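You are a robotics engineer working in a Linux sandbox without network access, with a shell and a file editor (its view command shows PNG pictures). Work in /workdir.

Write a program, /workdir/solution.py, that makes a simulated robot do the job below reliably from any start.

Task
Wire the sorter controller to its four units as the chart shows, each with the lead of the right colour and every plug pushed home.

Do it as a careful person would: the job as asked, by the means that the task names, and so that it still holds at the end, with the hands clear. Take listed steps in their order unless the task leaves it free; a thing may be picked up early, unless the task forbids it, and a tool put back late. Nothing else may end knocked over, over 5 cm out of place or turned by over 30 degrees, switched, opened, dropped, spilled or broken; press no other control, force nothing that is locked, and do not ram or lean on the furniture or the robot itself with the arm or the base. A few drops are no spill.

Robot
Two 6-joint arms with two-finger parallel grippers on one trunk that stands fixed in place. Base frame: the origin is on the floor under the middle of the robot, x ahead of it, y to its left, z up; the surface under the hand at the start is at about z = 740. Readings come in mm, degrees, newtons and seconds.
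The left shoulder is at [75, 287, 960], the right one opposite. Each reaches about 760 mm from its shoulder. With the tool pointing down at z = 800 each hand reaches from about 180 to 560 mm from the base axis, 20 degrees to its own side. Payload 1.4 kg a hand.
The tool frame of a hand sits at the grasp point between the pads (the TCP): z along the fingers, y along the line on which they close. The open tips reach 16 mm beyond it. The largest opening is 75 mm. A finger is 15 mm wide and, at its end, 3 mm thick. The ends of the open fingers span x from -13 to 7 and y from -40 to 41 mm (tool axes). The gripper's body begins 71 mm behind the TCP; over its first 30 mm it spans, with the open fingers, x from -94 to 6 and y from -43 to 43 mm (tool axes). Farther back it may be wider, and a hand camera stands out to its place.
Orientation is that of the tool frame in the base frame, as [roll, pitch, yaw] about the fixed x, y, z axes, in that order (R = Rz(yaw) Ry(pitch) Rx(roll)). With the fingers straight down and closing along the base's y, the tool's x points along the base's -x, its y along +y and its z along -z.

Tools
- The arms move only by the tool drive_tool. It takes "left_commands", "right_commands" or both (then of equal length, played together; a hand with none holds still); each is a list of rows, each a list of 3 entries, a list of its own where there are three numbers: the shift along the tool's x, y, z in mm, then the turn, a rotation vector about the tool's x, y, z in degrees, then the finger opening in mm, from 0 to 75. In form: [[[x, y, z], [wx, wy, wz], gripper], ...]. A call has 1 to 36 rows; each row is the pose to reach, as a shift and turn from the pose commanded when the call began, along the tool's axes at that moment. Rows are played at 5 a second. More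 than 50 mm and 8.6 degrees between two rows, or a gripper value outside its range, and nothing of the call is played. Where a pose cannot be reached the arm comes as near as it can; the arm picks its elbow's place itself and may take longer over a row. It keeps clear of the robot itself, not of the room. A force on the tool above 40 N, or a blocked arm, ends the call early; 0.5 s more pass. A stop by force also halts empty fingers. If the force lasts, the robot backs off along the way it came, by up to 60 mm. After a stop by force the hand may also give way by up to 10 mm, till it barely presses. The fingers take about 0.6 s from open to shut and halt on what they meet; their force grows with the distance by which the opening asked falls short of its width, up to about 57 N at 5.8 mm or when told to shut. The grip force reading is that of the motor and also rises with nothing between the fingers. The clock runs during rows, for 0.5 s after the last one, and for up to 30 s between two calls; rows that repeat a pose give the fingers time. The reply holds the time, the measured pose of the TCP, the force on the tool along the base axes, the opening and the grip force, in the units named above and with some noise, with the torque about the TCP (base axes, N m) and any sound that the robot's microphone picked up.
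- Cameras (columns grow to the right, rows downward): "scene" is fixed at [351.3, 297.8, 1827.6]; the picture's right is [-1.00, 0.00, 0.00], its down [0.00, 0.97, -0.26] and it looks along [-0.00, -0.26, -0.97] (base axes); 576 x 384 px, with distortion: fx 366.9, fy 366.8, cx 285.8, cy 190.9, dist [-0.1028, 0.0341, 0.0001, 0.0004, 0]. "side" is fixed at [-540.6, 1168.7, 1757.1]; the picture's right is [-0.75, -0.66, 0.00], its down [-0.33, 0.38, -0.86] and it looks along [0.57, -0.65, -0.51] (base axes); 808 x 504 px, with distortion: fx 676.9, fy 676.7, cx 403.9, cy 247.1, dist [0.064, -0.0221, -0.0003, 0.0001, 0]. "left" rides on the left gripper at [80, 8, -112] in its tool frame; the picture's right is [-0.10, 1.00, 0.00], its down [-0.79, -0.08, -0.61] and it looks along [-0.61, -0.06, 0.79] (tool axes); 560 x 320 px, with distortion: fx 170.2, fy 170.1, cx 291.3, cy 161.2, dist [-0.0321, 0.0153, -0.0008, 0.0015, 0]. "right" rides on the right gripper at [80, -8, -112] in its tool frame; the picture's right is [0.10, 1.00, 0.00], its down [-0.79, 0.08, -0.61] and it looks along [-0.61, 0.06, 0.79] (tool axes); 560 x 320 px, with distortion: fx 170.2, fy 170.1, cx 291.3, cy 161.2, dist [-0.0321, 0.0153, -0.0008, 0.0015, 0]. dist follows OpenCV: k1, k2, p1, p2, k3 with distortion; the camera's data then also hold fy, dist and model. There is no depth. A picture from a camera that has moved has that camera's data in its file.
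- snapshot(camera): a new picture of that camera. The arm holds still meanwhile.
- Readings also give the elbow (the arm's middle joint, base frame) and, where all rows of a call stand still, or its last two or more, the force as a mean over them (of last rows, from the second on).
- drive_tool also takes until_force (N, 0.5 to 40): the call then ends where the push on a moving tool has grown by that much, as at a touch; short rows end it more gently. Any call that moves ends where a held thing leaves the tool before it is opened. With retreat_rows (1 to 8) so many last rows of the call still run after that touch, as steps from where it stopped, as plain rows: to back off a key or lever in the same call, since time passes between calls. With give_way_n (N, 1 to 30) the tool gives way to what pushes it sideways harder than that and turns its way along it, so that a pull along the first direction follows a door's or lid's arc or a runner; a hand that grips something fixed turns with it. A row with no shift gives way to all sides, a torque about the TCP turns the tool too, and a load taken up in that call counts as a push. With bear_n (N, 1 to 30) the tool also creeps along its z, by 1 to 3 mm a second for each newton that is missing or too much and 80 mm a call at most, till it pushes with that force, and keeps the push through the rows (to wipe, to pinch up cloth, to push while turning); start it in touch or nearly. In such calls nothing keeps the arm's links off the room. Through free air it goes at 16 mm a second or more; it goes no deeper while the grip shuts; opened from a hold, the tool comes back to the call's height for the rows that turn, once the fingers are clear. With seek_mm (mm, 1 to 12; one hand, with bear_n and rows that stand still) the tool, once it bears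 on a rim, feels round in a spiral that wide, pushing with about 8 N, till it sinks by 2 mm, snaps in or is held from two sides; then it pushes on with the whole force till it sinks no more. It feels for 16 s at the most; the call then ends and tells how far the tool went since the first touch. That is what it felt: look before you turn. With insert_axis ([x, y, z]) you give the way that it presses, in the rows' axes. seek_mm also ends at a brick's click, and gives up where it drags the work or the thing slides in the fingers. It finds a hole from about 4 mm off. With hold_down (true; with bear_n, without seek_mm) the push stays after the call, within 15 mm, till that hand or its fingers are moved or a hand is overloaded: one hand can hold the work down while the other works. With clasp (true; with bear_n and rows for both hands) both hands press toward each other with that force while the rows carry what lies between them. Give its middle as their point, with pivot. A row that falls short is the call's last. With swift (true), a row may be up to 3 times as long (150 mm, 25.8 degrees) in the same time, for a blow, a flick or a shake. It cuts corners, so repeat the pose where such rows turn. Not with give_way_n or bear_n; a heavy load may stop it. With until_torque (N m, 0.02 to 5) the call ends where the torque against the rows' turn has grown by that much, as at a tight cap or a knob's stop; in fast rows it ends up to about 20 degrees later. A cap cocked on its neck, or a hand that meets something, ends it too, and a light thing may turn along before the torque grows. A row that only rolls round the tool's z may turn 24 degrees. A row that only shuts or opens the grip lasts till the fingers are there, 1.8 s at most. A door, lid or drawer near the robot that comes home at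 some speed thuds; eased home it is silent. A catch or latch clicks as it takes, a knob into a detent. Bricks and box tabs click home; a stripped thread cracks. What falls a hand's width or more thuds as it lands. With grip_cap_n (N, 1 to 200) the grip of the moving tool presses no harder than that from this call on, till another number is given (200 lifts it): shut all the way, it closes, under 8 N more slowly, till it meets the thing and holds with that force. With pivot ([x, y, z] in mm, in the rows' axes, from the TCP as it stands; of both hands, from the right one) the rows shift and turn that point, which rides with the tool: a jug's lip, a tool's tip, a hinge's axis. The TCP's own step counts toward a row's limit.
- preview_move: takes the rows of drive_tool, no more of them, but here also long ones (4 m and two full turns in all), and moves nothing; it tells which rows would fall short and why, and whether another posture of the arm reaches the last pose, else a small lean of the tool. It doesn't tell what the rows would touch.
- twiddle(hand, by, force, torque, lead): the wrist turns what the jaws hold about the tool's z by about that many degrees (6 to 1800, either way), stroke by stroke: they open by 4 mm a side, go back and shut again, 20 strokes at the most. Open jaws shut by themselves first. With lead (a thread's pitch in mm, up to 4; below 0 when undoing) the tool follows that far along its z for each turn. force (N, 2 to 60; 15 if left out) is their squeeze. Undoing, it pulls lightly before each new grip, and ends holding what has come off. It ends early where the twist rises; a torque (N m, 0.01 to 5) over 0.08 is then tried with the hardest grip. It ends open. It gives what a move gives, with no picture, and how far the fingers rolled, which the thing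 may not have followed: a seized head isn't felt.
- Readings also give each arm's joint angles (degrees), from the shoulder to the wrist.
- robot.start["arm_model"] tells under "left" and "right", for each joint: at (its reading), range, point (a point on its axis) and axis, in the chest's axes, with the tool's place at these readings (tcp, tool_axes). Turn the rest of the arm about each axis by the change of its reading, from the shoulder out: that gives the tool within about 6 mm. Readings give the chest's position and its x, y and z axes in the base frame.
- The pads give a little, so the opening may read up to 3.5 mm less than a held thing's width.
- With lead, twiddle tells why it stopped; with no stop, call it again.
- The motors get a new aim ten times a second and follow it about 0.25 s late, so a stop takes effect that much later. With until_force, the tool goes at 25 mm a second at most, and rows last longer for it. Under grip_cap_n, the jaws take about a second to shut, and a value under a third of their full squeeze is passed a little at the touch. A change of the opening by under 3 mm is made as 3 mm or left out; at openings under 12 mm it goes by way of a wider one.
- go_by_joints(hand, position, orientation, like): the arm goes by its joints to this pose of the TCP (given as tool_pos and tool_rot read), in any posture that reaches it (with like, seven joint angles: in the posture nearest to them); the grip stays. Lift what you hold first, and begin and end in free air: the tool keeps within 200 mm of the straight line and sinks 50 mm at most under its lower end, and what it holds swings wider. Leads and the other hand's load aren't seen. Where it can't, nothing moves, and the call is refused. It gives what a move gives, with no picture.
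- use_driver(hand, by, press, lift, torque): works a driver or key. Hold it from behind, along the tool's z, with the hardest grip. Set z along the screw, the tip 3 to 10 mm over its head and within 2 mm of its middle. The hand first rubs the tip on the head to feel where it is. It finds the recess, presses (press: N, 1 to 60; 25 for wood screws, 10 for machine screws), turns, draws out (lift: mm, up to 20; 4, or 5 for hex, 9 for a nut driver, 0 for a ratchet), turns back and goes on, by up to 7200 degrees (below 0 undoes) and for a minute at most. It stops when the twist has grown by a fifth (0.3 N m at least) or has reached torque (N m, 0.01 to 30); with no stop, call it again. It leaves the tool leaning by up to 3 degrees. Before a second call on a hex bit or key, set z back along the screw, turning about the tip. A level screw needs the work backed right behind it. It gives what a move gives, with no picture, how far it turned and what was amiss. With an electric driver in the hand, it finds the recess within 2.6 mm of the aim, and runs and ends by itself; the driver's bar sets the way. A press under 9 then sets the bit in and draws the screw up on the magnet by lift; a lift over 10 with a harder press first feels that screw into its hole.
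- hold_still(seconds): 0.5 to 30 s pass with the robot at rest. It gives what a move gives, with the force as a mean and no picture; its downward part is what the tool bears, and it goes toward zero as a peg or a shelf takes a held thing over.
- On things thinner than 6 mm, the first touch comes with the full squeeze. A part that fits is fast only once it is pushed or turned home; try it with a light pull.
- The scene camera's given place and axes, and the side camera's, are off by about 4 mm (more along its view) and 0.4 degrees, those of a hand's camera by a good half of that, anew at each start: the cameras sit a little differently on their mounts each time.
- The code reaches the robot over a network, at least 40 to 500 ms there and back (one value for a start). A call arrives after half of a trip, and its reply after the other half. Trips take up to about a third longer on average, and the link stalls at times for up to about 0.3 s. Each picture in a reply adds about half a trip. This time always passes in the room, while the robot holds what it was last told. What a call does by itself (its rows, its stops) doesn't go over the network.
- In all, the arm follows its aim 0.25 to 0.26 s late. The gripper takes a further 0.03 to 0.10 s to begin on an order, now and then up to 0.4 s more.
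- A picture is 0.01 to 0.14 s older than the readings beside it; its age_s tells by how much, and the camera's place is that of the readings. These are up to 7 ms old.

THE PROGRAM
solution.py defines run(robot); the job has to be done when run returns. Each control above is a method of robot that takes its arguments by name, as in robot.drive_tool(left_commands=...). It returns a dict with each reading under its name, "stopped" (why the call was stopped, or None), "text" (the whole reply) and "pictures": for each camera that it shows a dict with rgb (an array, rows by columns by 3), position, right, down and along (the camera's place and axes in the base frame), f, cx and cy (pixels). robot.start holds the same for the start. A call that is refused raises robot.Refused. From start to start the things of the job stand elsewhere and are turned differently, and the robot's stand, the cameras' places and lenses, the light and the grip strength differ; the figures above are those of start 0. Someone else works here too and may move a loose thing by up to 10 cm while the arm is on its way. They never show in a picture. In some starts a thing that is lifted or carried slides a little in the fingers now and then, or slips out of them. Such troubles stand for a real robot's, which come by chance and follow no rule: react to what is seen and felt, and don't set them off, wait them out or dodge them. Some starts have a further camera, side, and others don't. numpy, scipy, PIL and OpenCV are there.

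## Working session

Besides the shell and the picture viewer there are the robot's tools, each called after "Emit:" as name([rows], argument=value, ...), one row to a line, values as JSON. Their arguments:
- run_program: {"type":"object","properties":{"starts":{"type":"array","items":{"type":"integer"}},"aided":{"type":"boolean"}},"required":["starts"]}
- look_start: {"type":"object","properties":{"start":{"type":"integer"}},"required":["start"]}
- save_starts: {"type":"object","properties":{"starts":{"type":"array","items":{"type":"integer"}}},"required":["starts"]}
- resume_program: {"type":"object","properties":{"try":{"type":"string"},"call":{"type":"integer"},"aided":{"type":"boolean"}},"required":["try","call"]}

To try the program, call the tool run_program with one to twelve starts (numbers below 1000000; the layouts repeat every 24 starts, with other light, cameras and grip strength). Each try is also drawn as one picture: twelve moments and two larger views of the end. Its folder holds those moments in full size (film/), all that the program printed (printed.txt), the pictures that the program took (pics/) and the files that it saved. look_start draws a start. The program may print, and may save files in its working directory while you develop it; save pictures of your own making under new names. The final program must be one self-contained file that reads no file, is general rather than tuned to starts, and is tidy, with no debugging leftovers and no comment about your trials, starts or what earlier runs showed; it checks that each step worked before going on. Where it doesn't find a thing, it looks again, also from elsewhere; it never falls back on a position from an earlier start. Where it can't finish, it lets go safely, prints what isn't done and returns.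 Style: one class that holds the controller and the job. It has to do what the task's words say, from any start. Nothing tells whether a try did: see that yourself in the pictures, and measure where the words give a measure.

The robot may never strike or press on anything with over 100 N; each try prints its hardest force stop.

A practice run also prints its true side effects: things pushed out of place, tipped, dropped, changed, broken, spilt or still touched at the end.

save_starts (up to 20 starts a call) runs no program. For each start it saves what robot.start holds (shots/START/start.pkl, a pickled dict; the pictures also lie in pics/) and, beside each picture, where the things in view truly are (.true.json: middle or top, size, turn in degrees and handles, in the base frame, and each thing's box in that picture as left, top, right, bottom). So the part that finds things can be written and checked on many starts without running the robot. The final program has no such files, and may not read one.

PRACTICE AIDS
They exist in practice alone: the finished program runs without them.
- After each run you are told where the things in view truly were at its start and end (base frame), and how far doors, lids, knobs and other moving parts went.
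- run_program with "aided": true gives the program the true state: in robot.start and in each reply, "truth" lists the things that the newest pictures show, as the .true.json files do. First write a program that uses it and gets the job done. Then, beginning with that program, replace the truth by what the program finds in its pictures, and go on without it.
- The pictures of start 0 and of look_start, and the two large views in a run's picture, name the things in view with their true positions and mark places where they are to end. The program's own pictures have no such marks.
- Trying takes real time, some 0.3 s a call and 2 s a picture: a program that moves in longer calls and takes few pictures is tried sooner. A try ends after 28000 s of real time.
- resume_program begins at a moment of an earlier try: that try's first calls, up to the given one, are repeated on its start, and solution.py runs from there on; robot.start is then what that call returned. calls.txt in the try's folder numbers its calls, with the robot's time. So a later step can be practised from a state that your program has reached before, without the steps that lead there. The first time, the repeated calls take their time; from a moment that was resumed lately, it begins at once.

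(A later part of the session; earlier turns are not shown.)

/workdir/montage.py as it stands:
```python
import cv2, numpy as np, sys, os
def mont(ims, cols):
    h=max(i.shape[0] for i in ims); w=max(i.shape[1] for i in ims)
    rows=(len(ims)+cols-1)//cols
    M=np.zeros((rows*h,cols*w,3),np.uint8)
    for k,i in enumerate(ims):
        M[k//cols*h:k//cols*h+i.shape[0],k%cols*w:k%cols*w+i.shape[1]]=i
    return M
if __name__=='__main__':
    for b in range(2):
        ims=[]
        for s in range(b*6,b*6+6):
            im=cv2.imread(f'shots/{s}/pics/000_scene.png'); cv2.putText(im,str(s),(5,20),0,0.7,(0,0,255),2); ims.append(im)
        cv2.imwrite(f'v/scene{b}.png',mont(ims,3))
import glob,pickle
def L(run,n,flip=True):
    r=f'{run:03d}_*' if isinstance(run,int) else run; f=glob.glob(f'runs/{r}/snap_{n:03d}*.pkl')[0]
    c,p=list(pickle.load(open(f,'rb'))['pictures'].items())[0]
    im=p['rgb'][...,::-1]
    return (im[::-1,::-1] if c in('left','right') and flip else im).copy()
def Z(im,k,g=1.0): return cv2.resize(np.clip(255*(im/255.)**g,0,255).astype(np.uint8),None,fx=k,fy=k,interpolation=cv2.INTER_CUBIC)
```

View /workdir/v/a1.png

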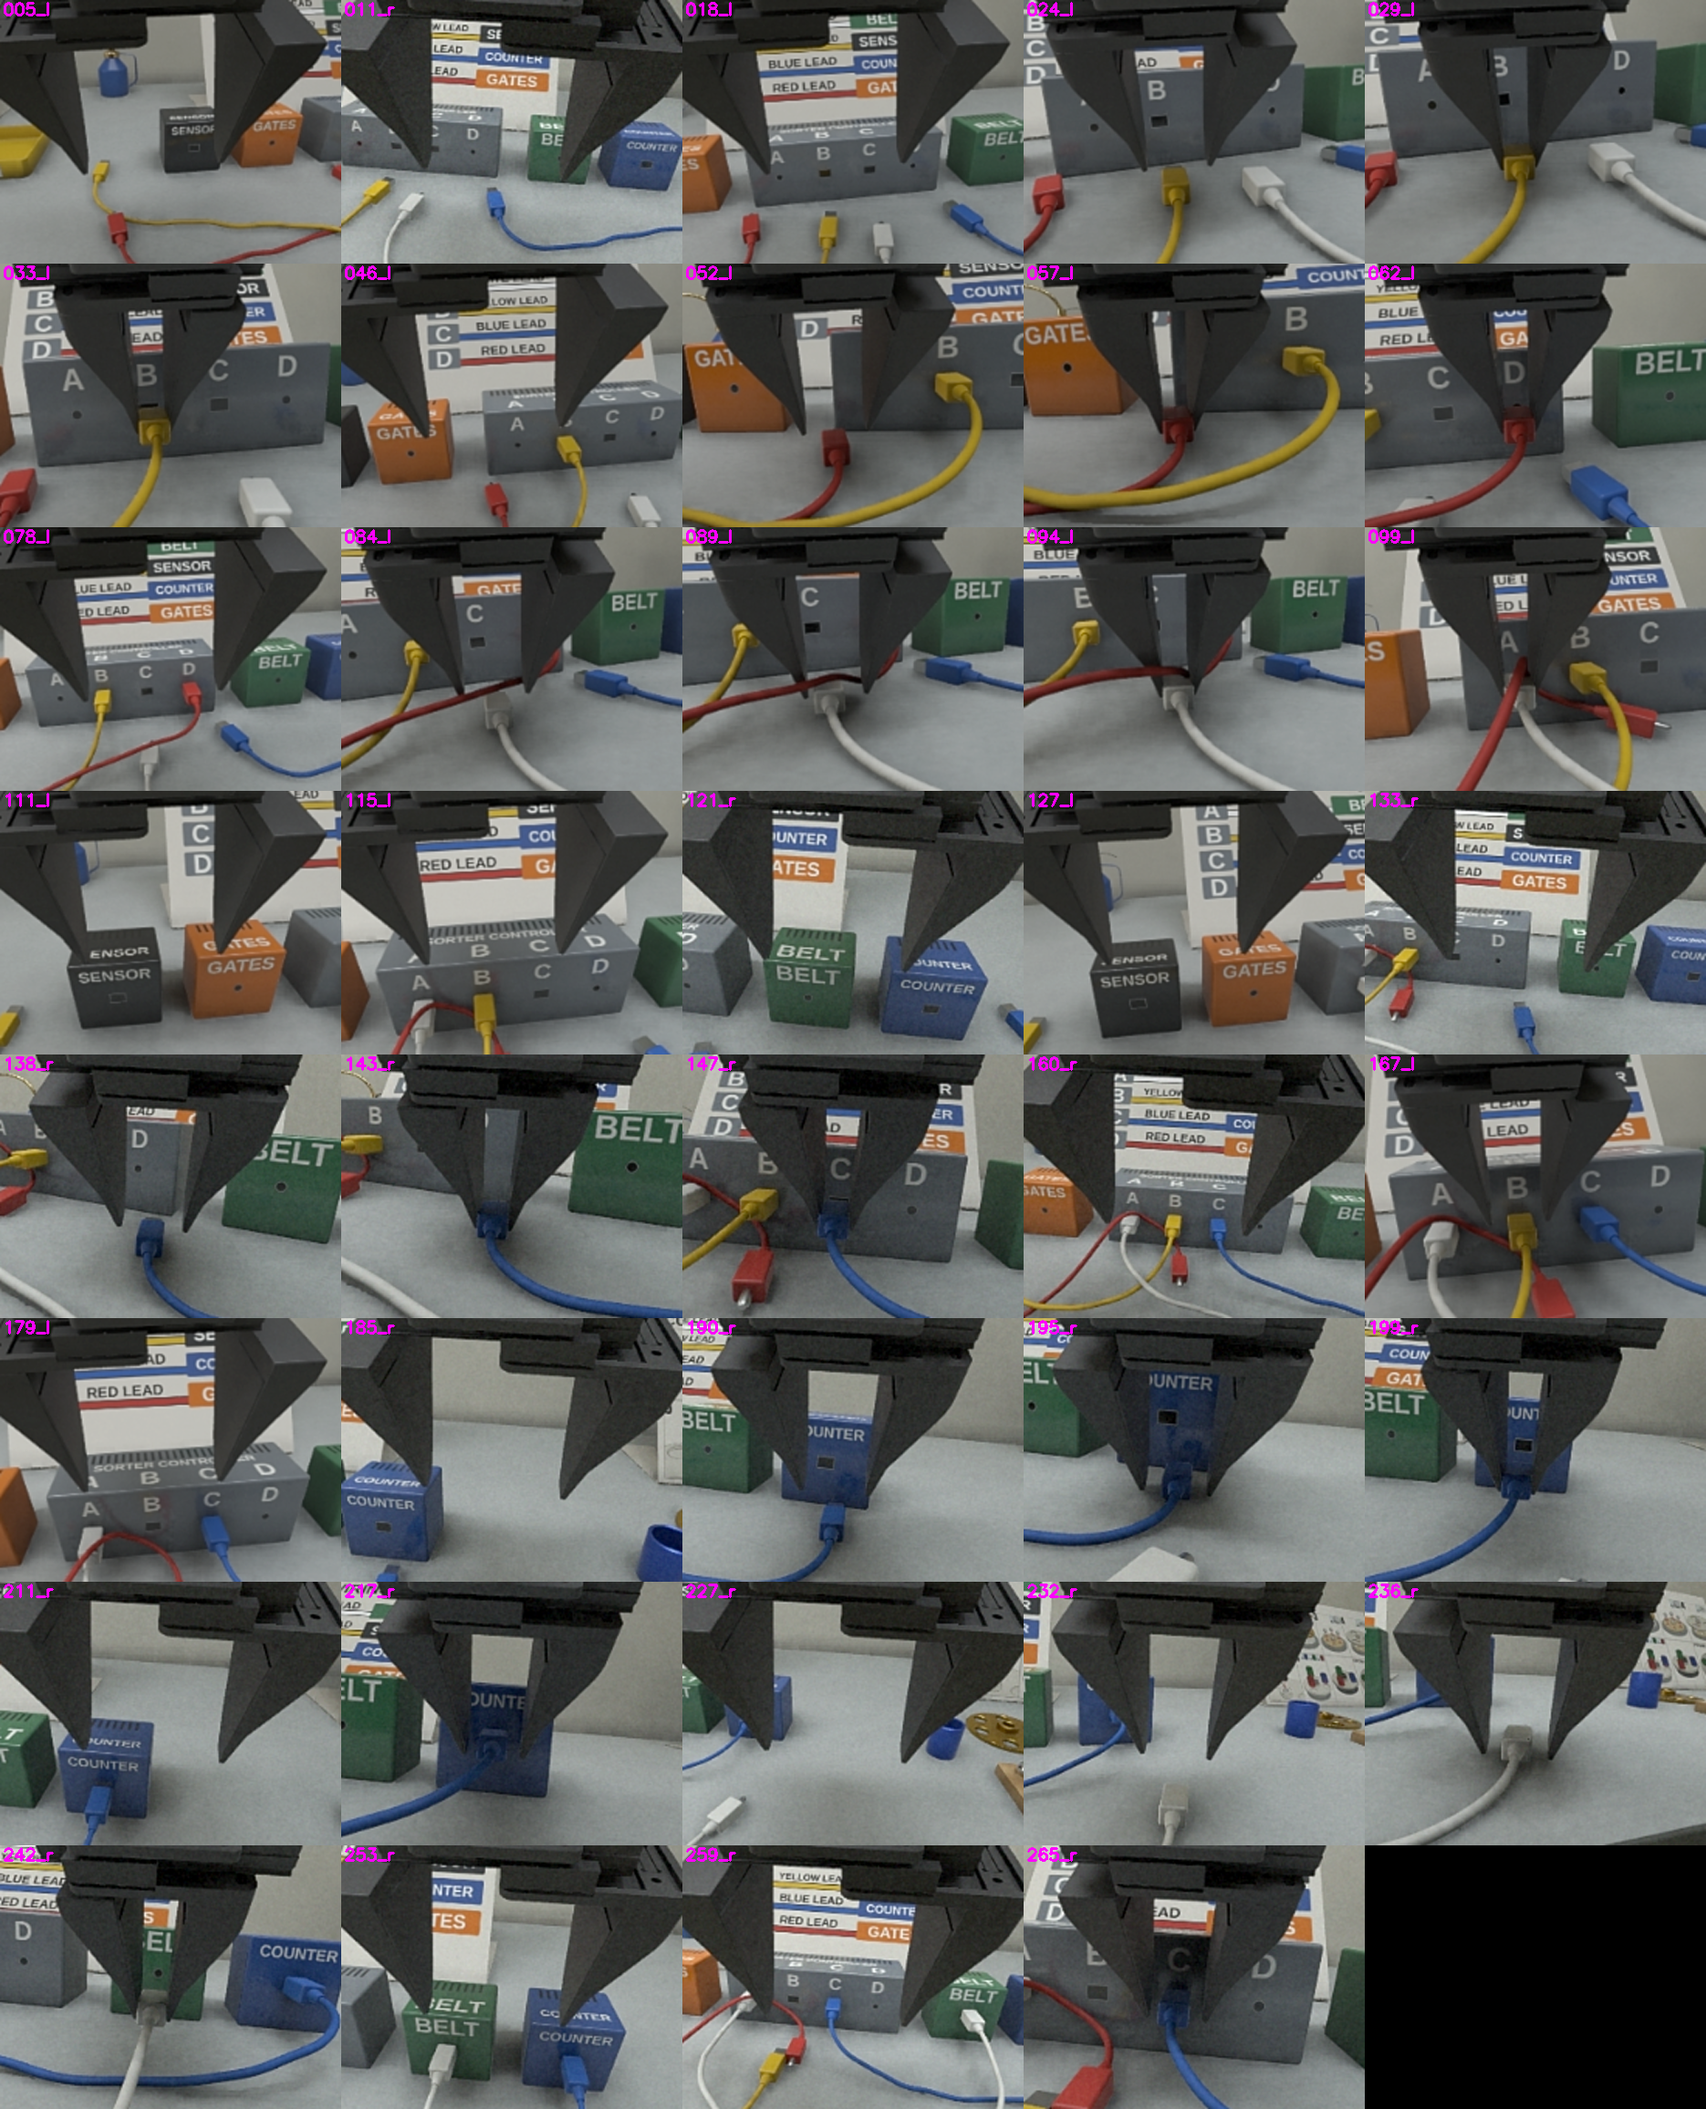

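View /workdir/v/a2.png

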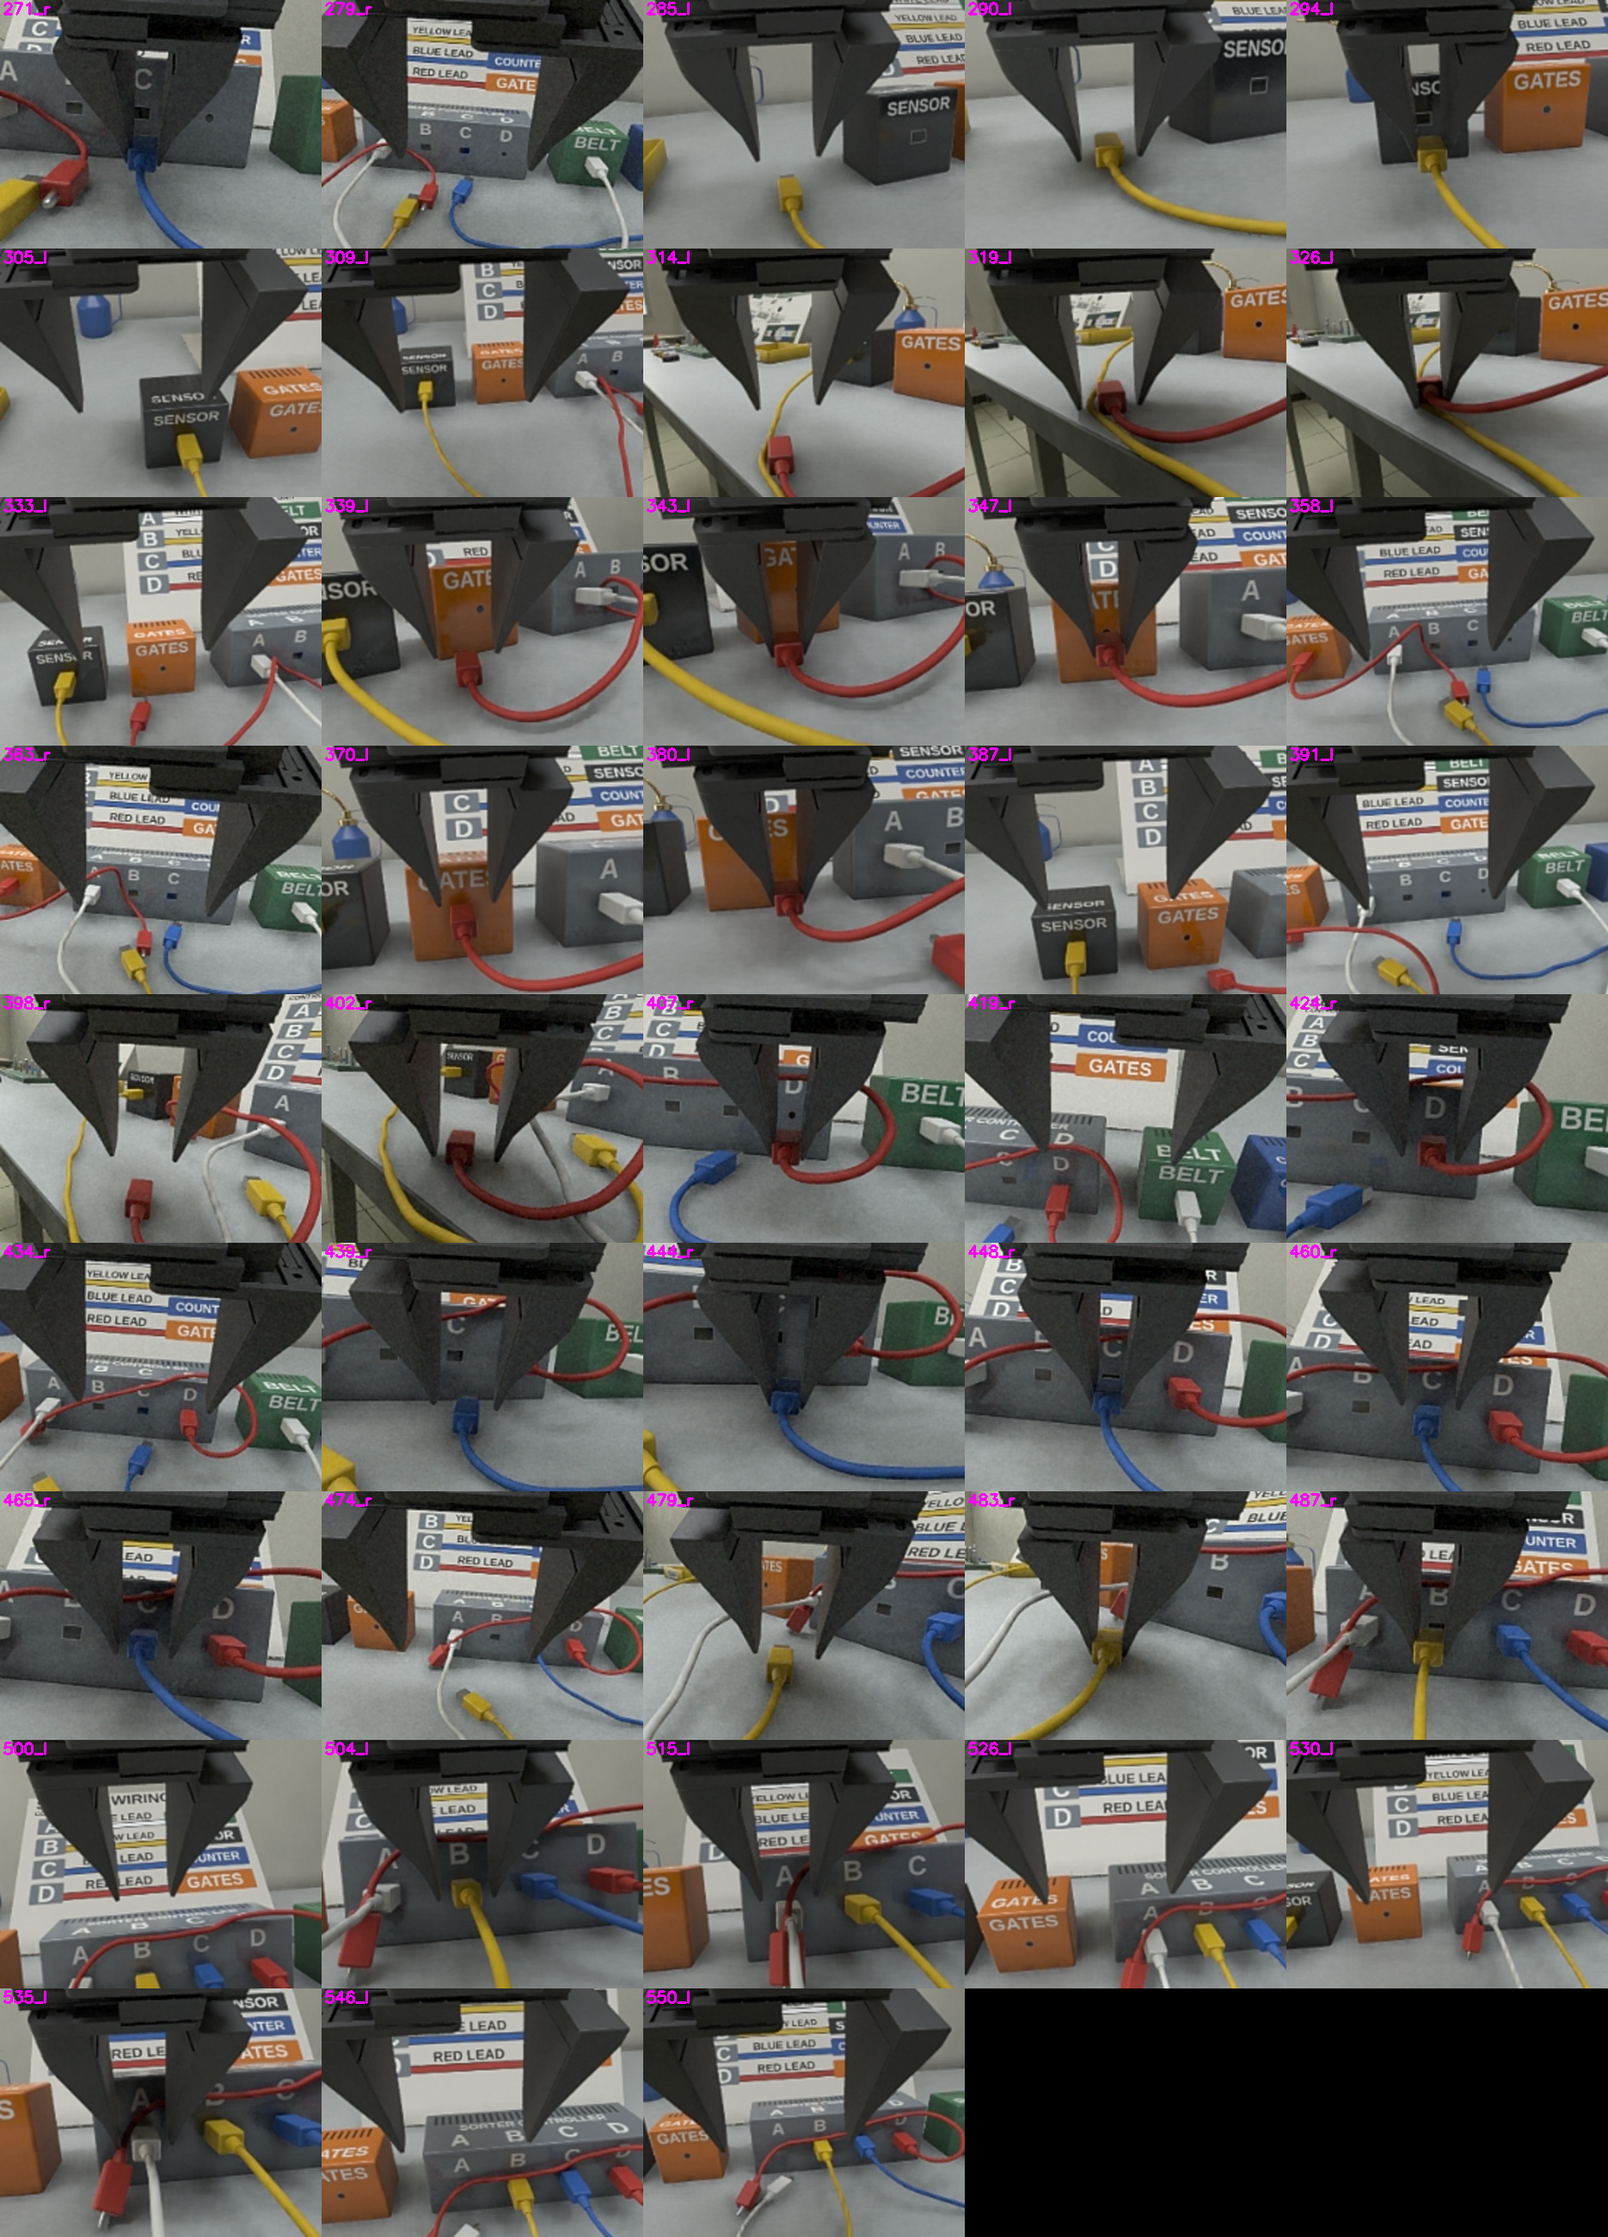

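```bash
cd /workdir && python3 - <<'E'
import cv2,glob,numpy as np
from montage import mont
ims=[]
for d in sorted(glob.glob('runs/070_start*')):
    if d.endswith('199'): continue
    last=sorted(glob.glob(d+'/pics/*.png'))[-6:]
    row=[]
    for f in (last[0],last[2],last[5]):
        im=cv2.imread(f)[::-1,::-1][130:260,170:390]
        row.append(cv2.resize(np.uint8(255*(im/255.)**.8),None,fx=1.35,fy=1.35,interpolation=cv2.INTER_CUBIC))
    im=np.hstack(row); cv2.putText(im,d[-3:],(3,18),0,.7,(255,0,255),2); ims.append(im)
cv2.imwrite('v/a.png',mont(ims,2))
E
md5sum solution.py v/final_028.py runs/069_start184/solution.py runs/070_start207/solution.py; grep -nE "open\(|truth|dbg|pickle|^import|^from|^class|^def " solution.py; sed -n 1,22p solution.py
```

```text
3f672659a31424666842838f21e159ff  solution.py
3f672659a31424666842838f21e159ff  v/final_028.py
3f672659a31424666842838f21e159ff  runs/069_start184/solution.py
3f672659a31424666842838f21e159ff  runs/070_start207/solution.py
8:from collections import Counter, defaultdict
9:from itertools import product
10:from types import SimpleNamespace
12:import cv2
13:import numpy as np
14:from scipy.linalg import expm
15:from scipy.spatial.transform import Rotation
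18:class SorterWiring:
1688:def run(robot):
"""Wires the sorter controller to its four units as the wiring chart shows.

Units are millimetres and degrees; poses are 4 x 4 matrices. The world is the frame of
the row of boxes: its origin lies on the bench under the middle of the controller's
front, x points into the boxes, y to the left and z up. The arms' readings are several
degrees off, so every hand picture is matched to the row and corrects them.
"""
from collections import Counter, defaultdict
from itertools import product
from types import SimpleNamespace

import cv2
import numpy as np
from scipy.linalg import expm
from scipy.spatial.transform import Rotation


class SorterWiring:
    """The controller of both arms and the wiring job."""

    HANDS = ("left", "right")
    CHART = {"white": ("A", "BELT"), "yellow": ("B", "SENSOR"),
```

View /workdir/v/a.png

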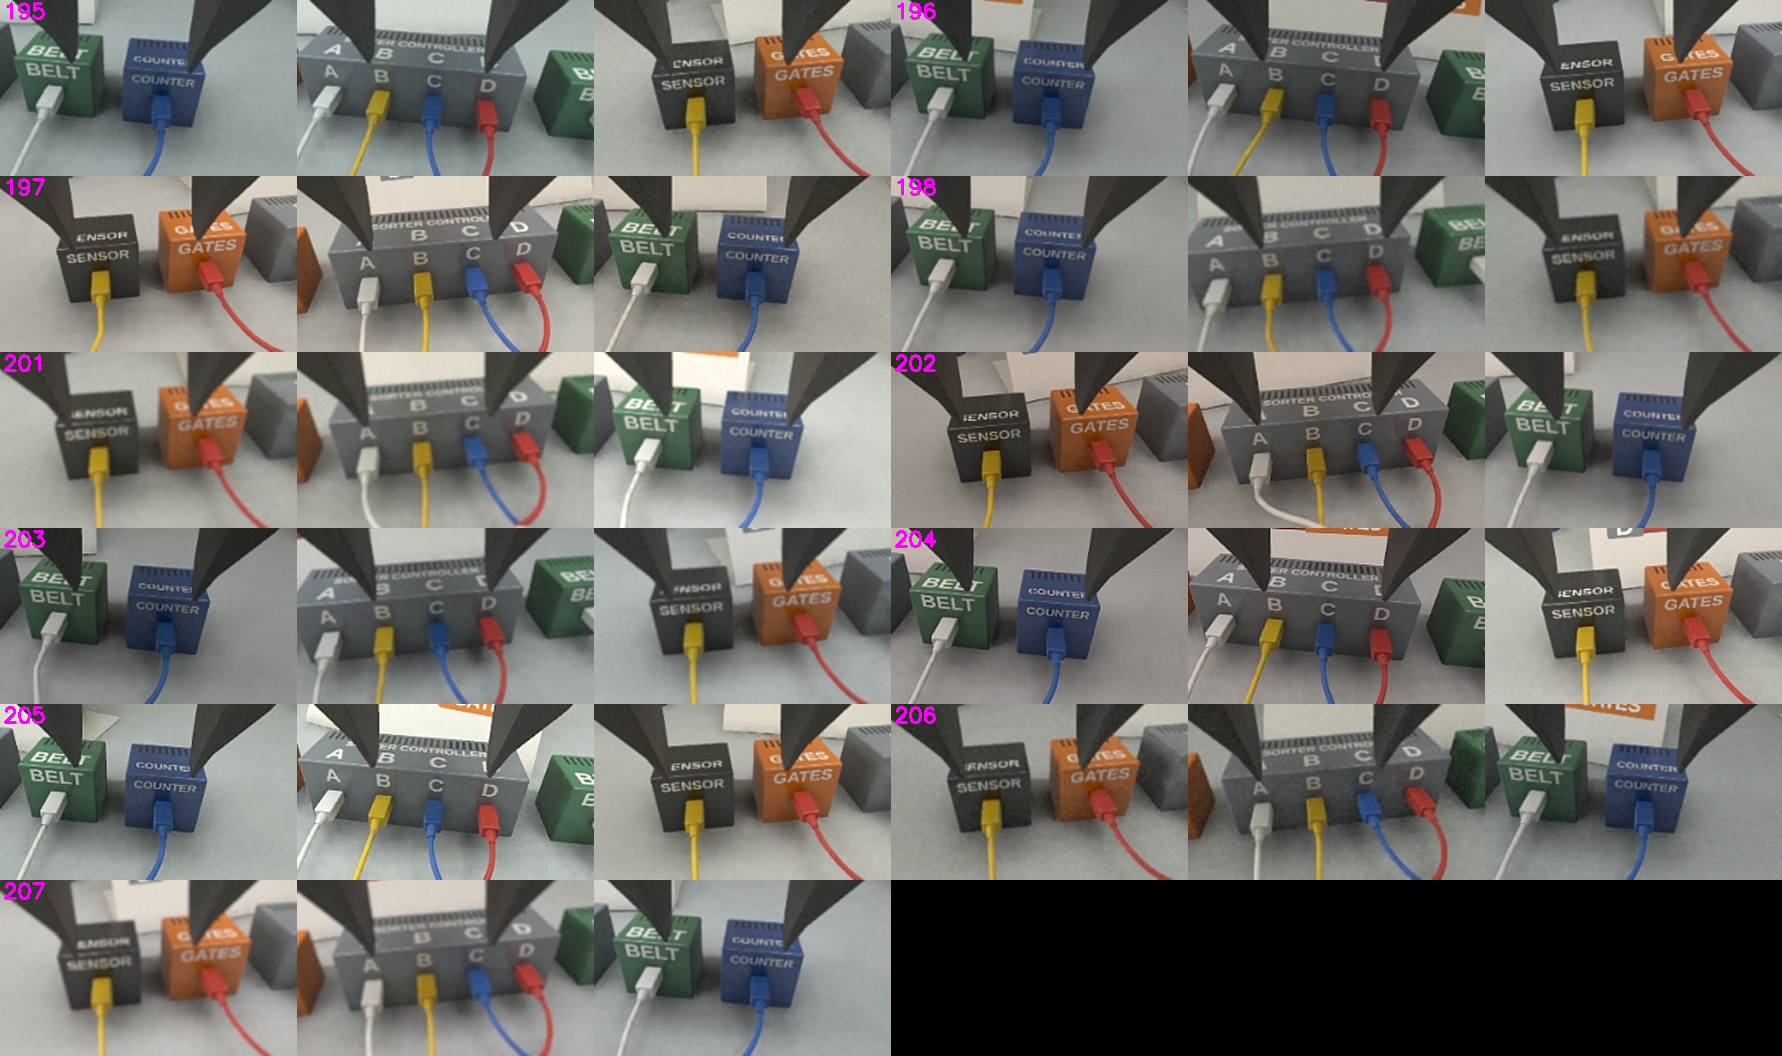

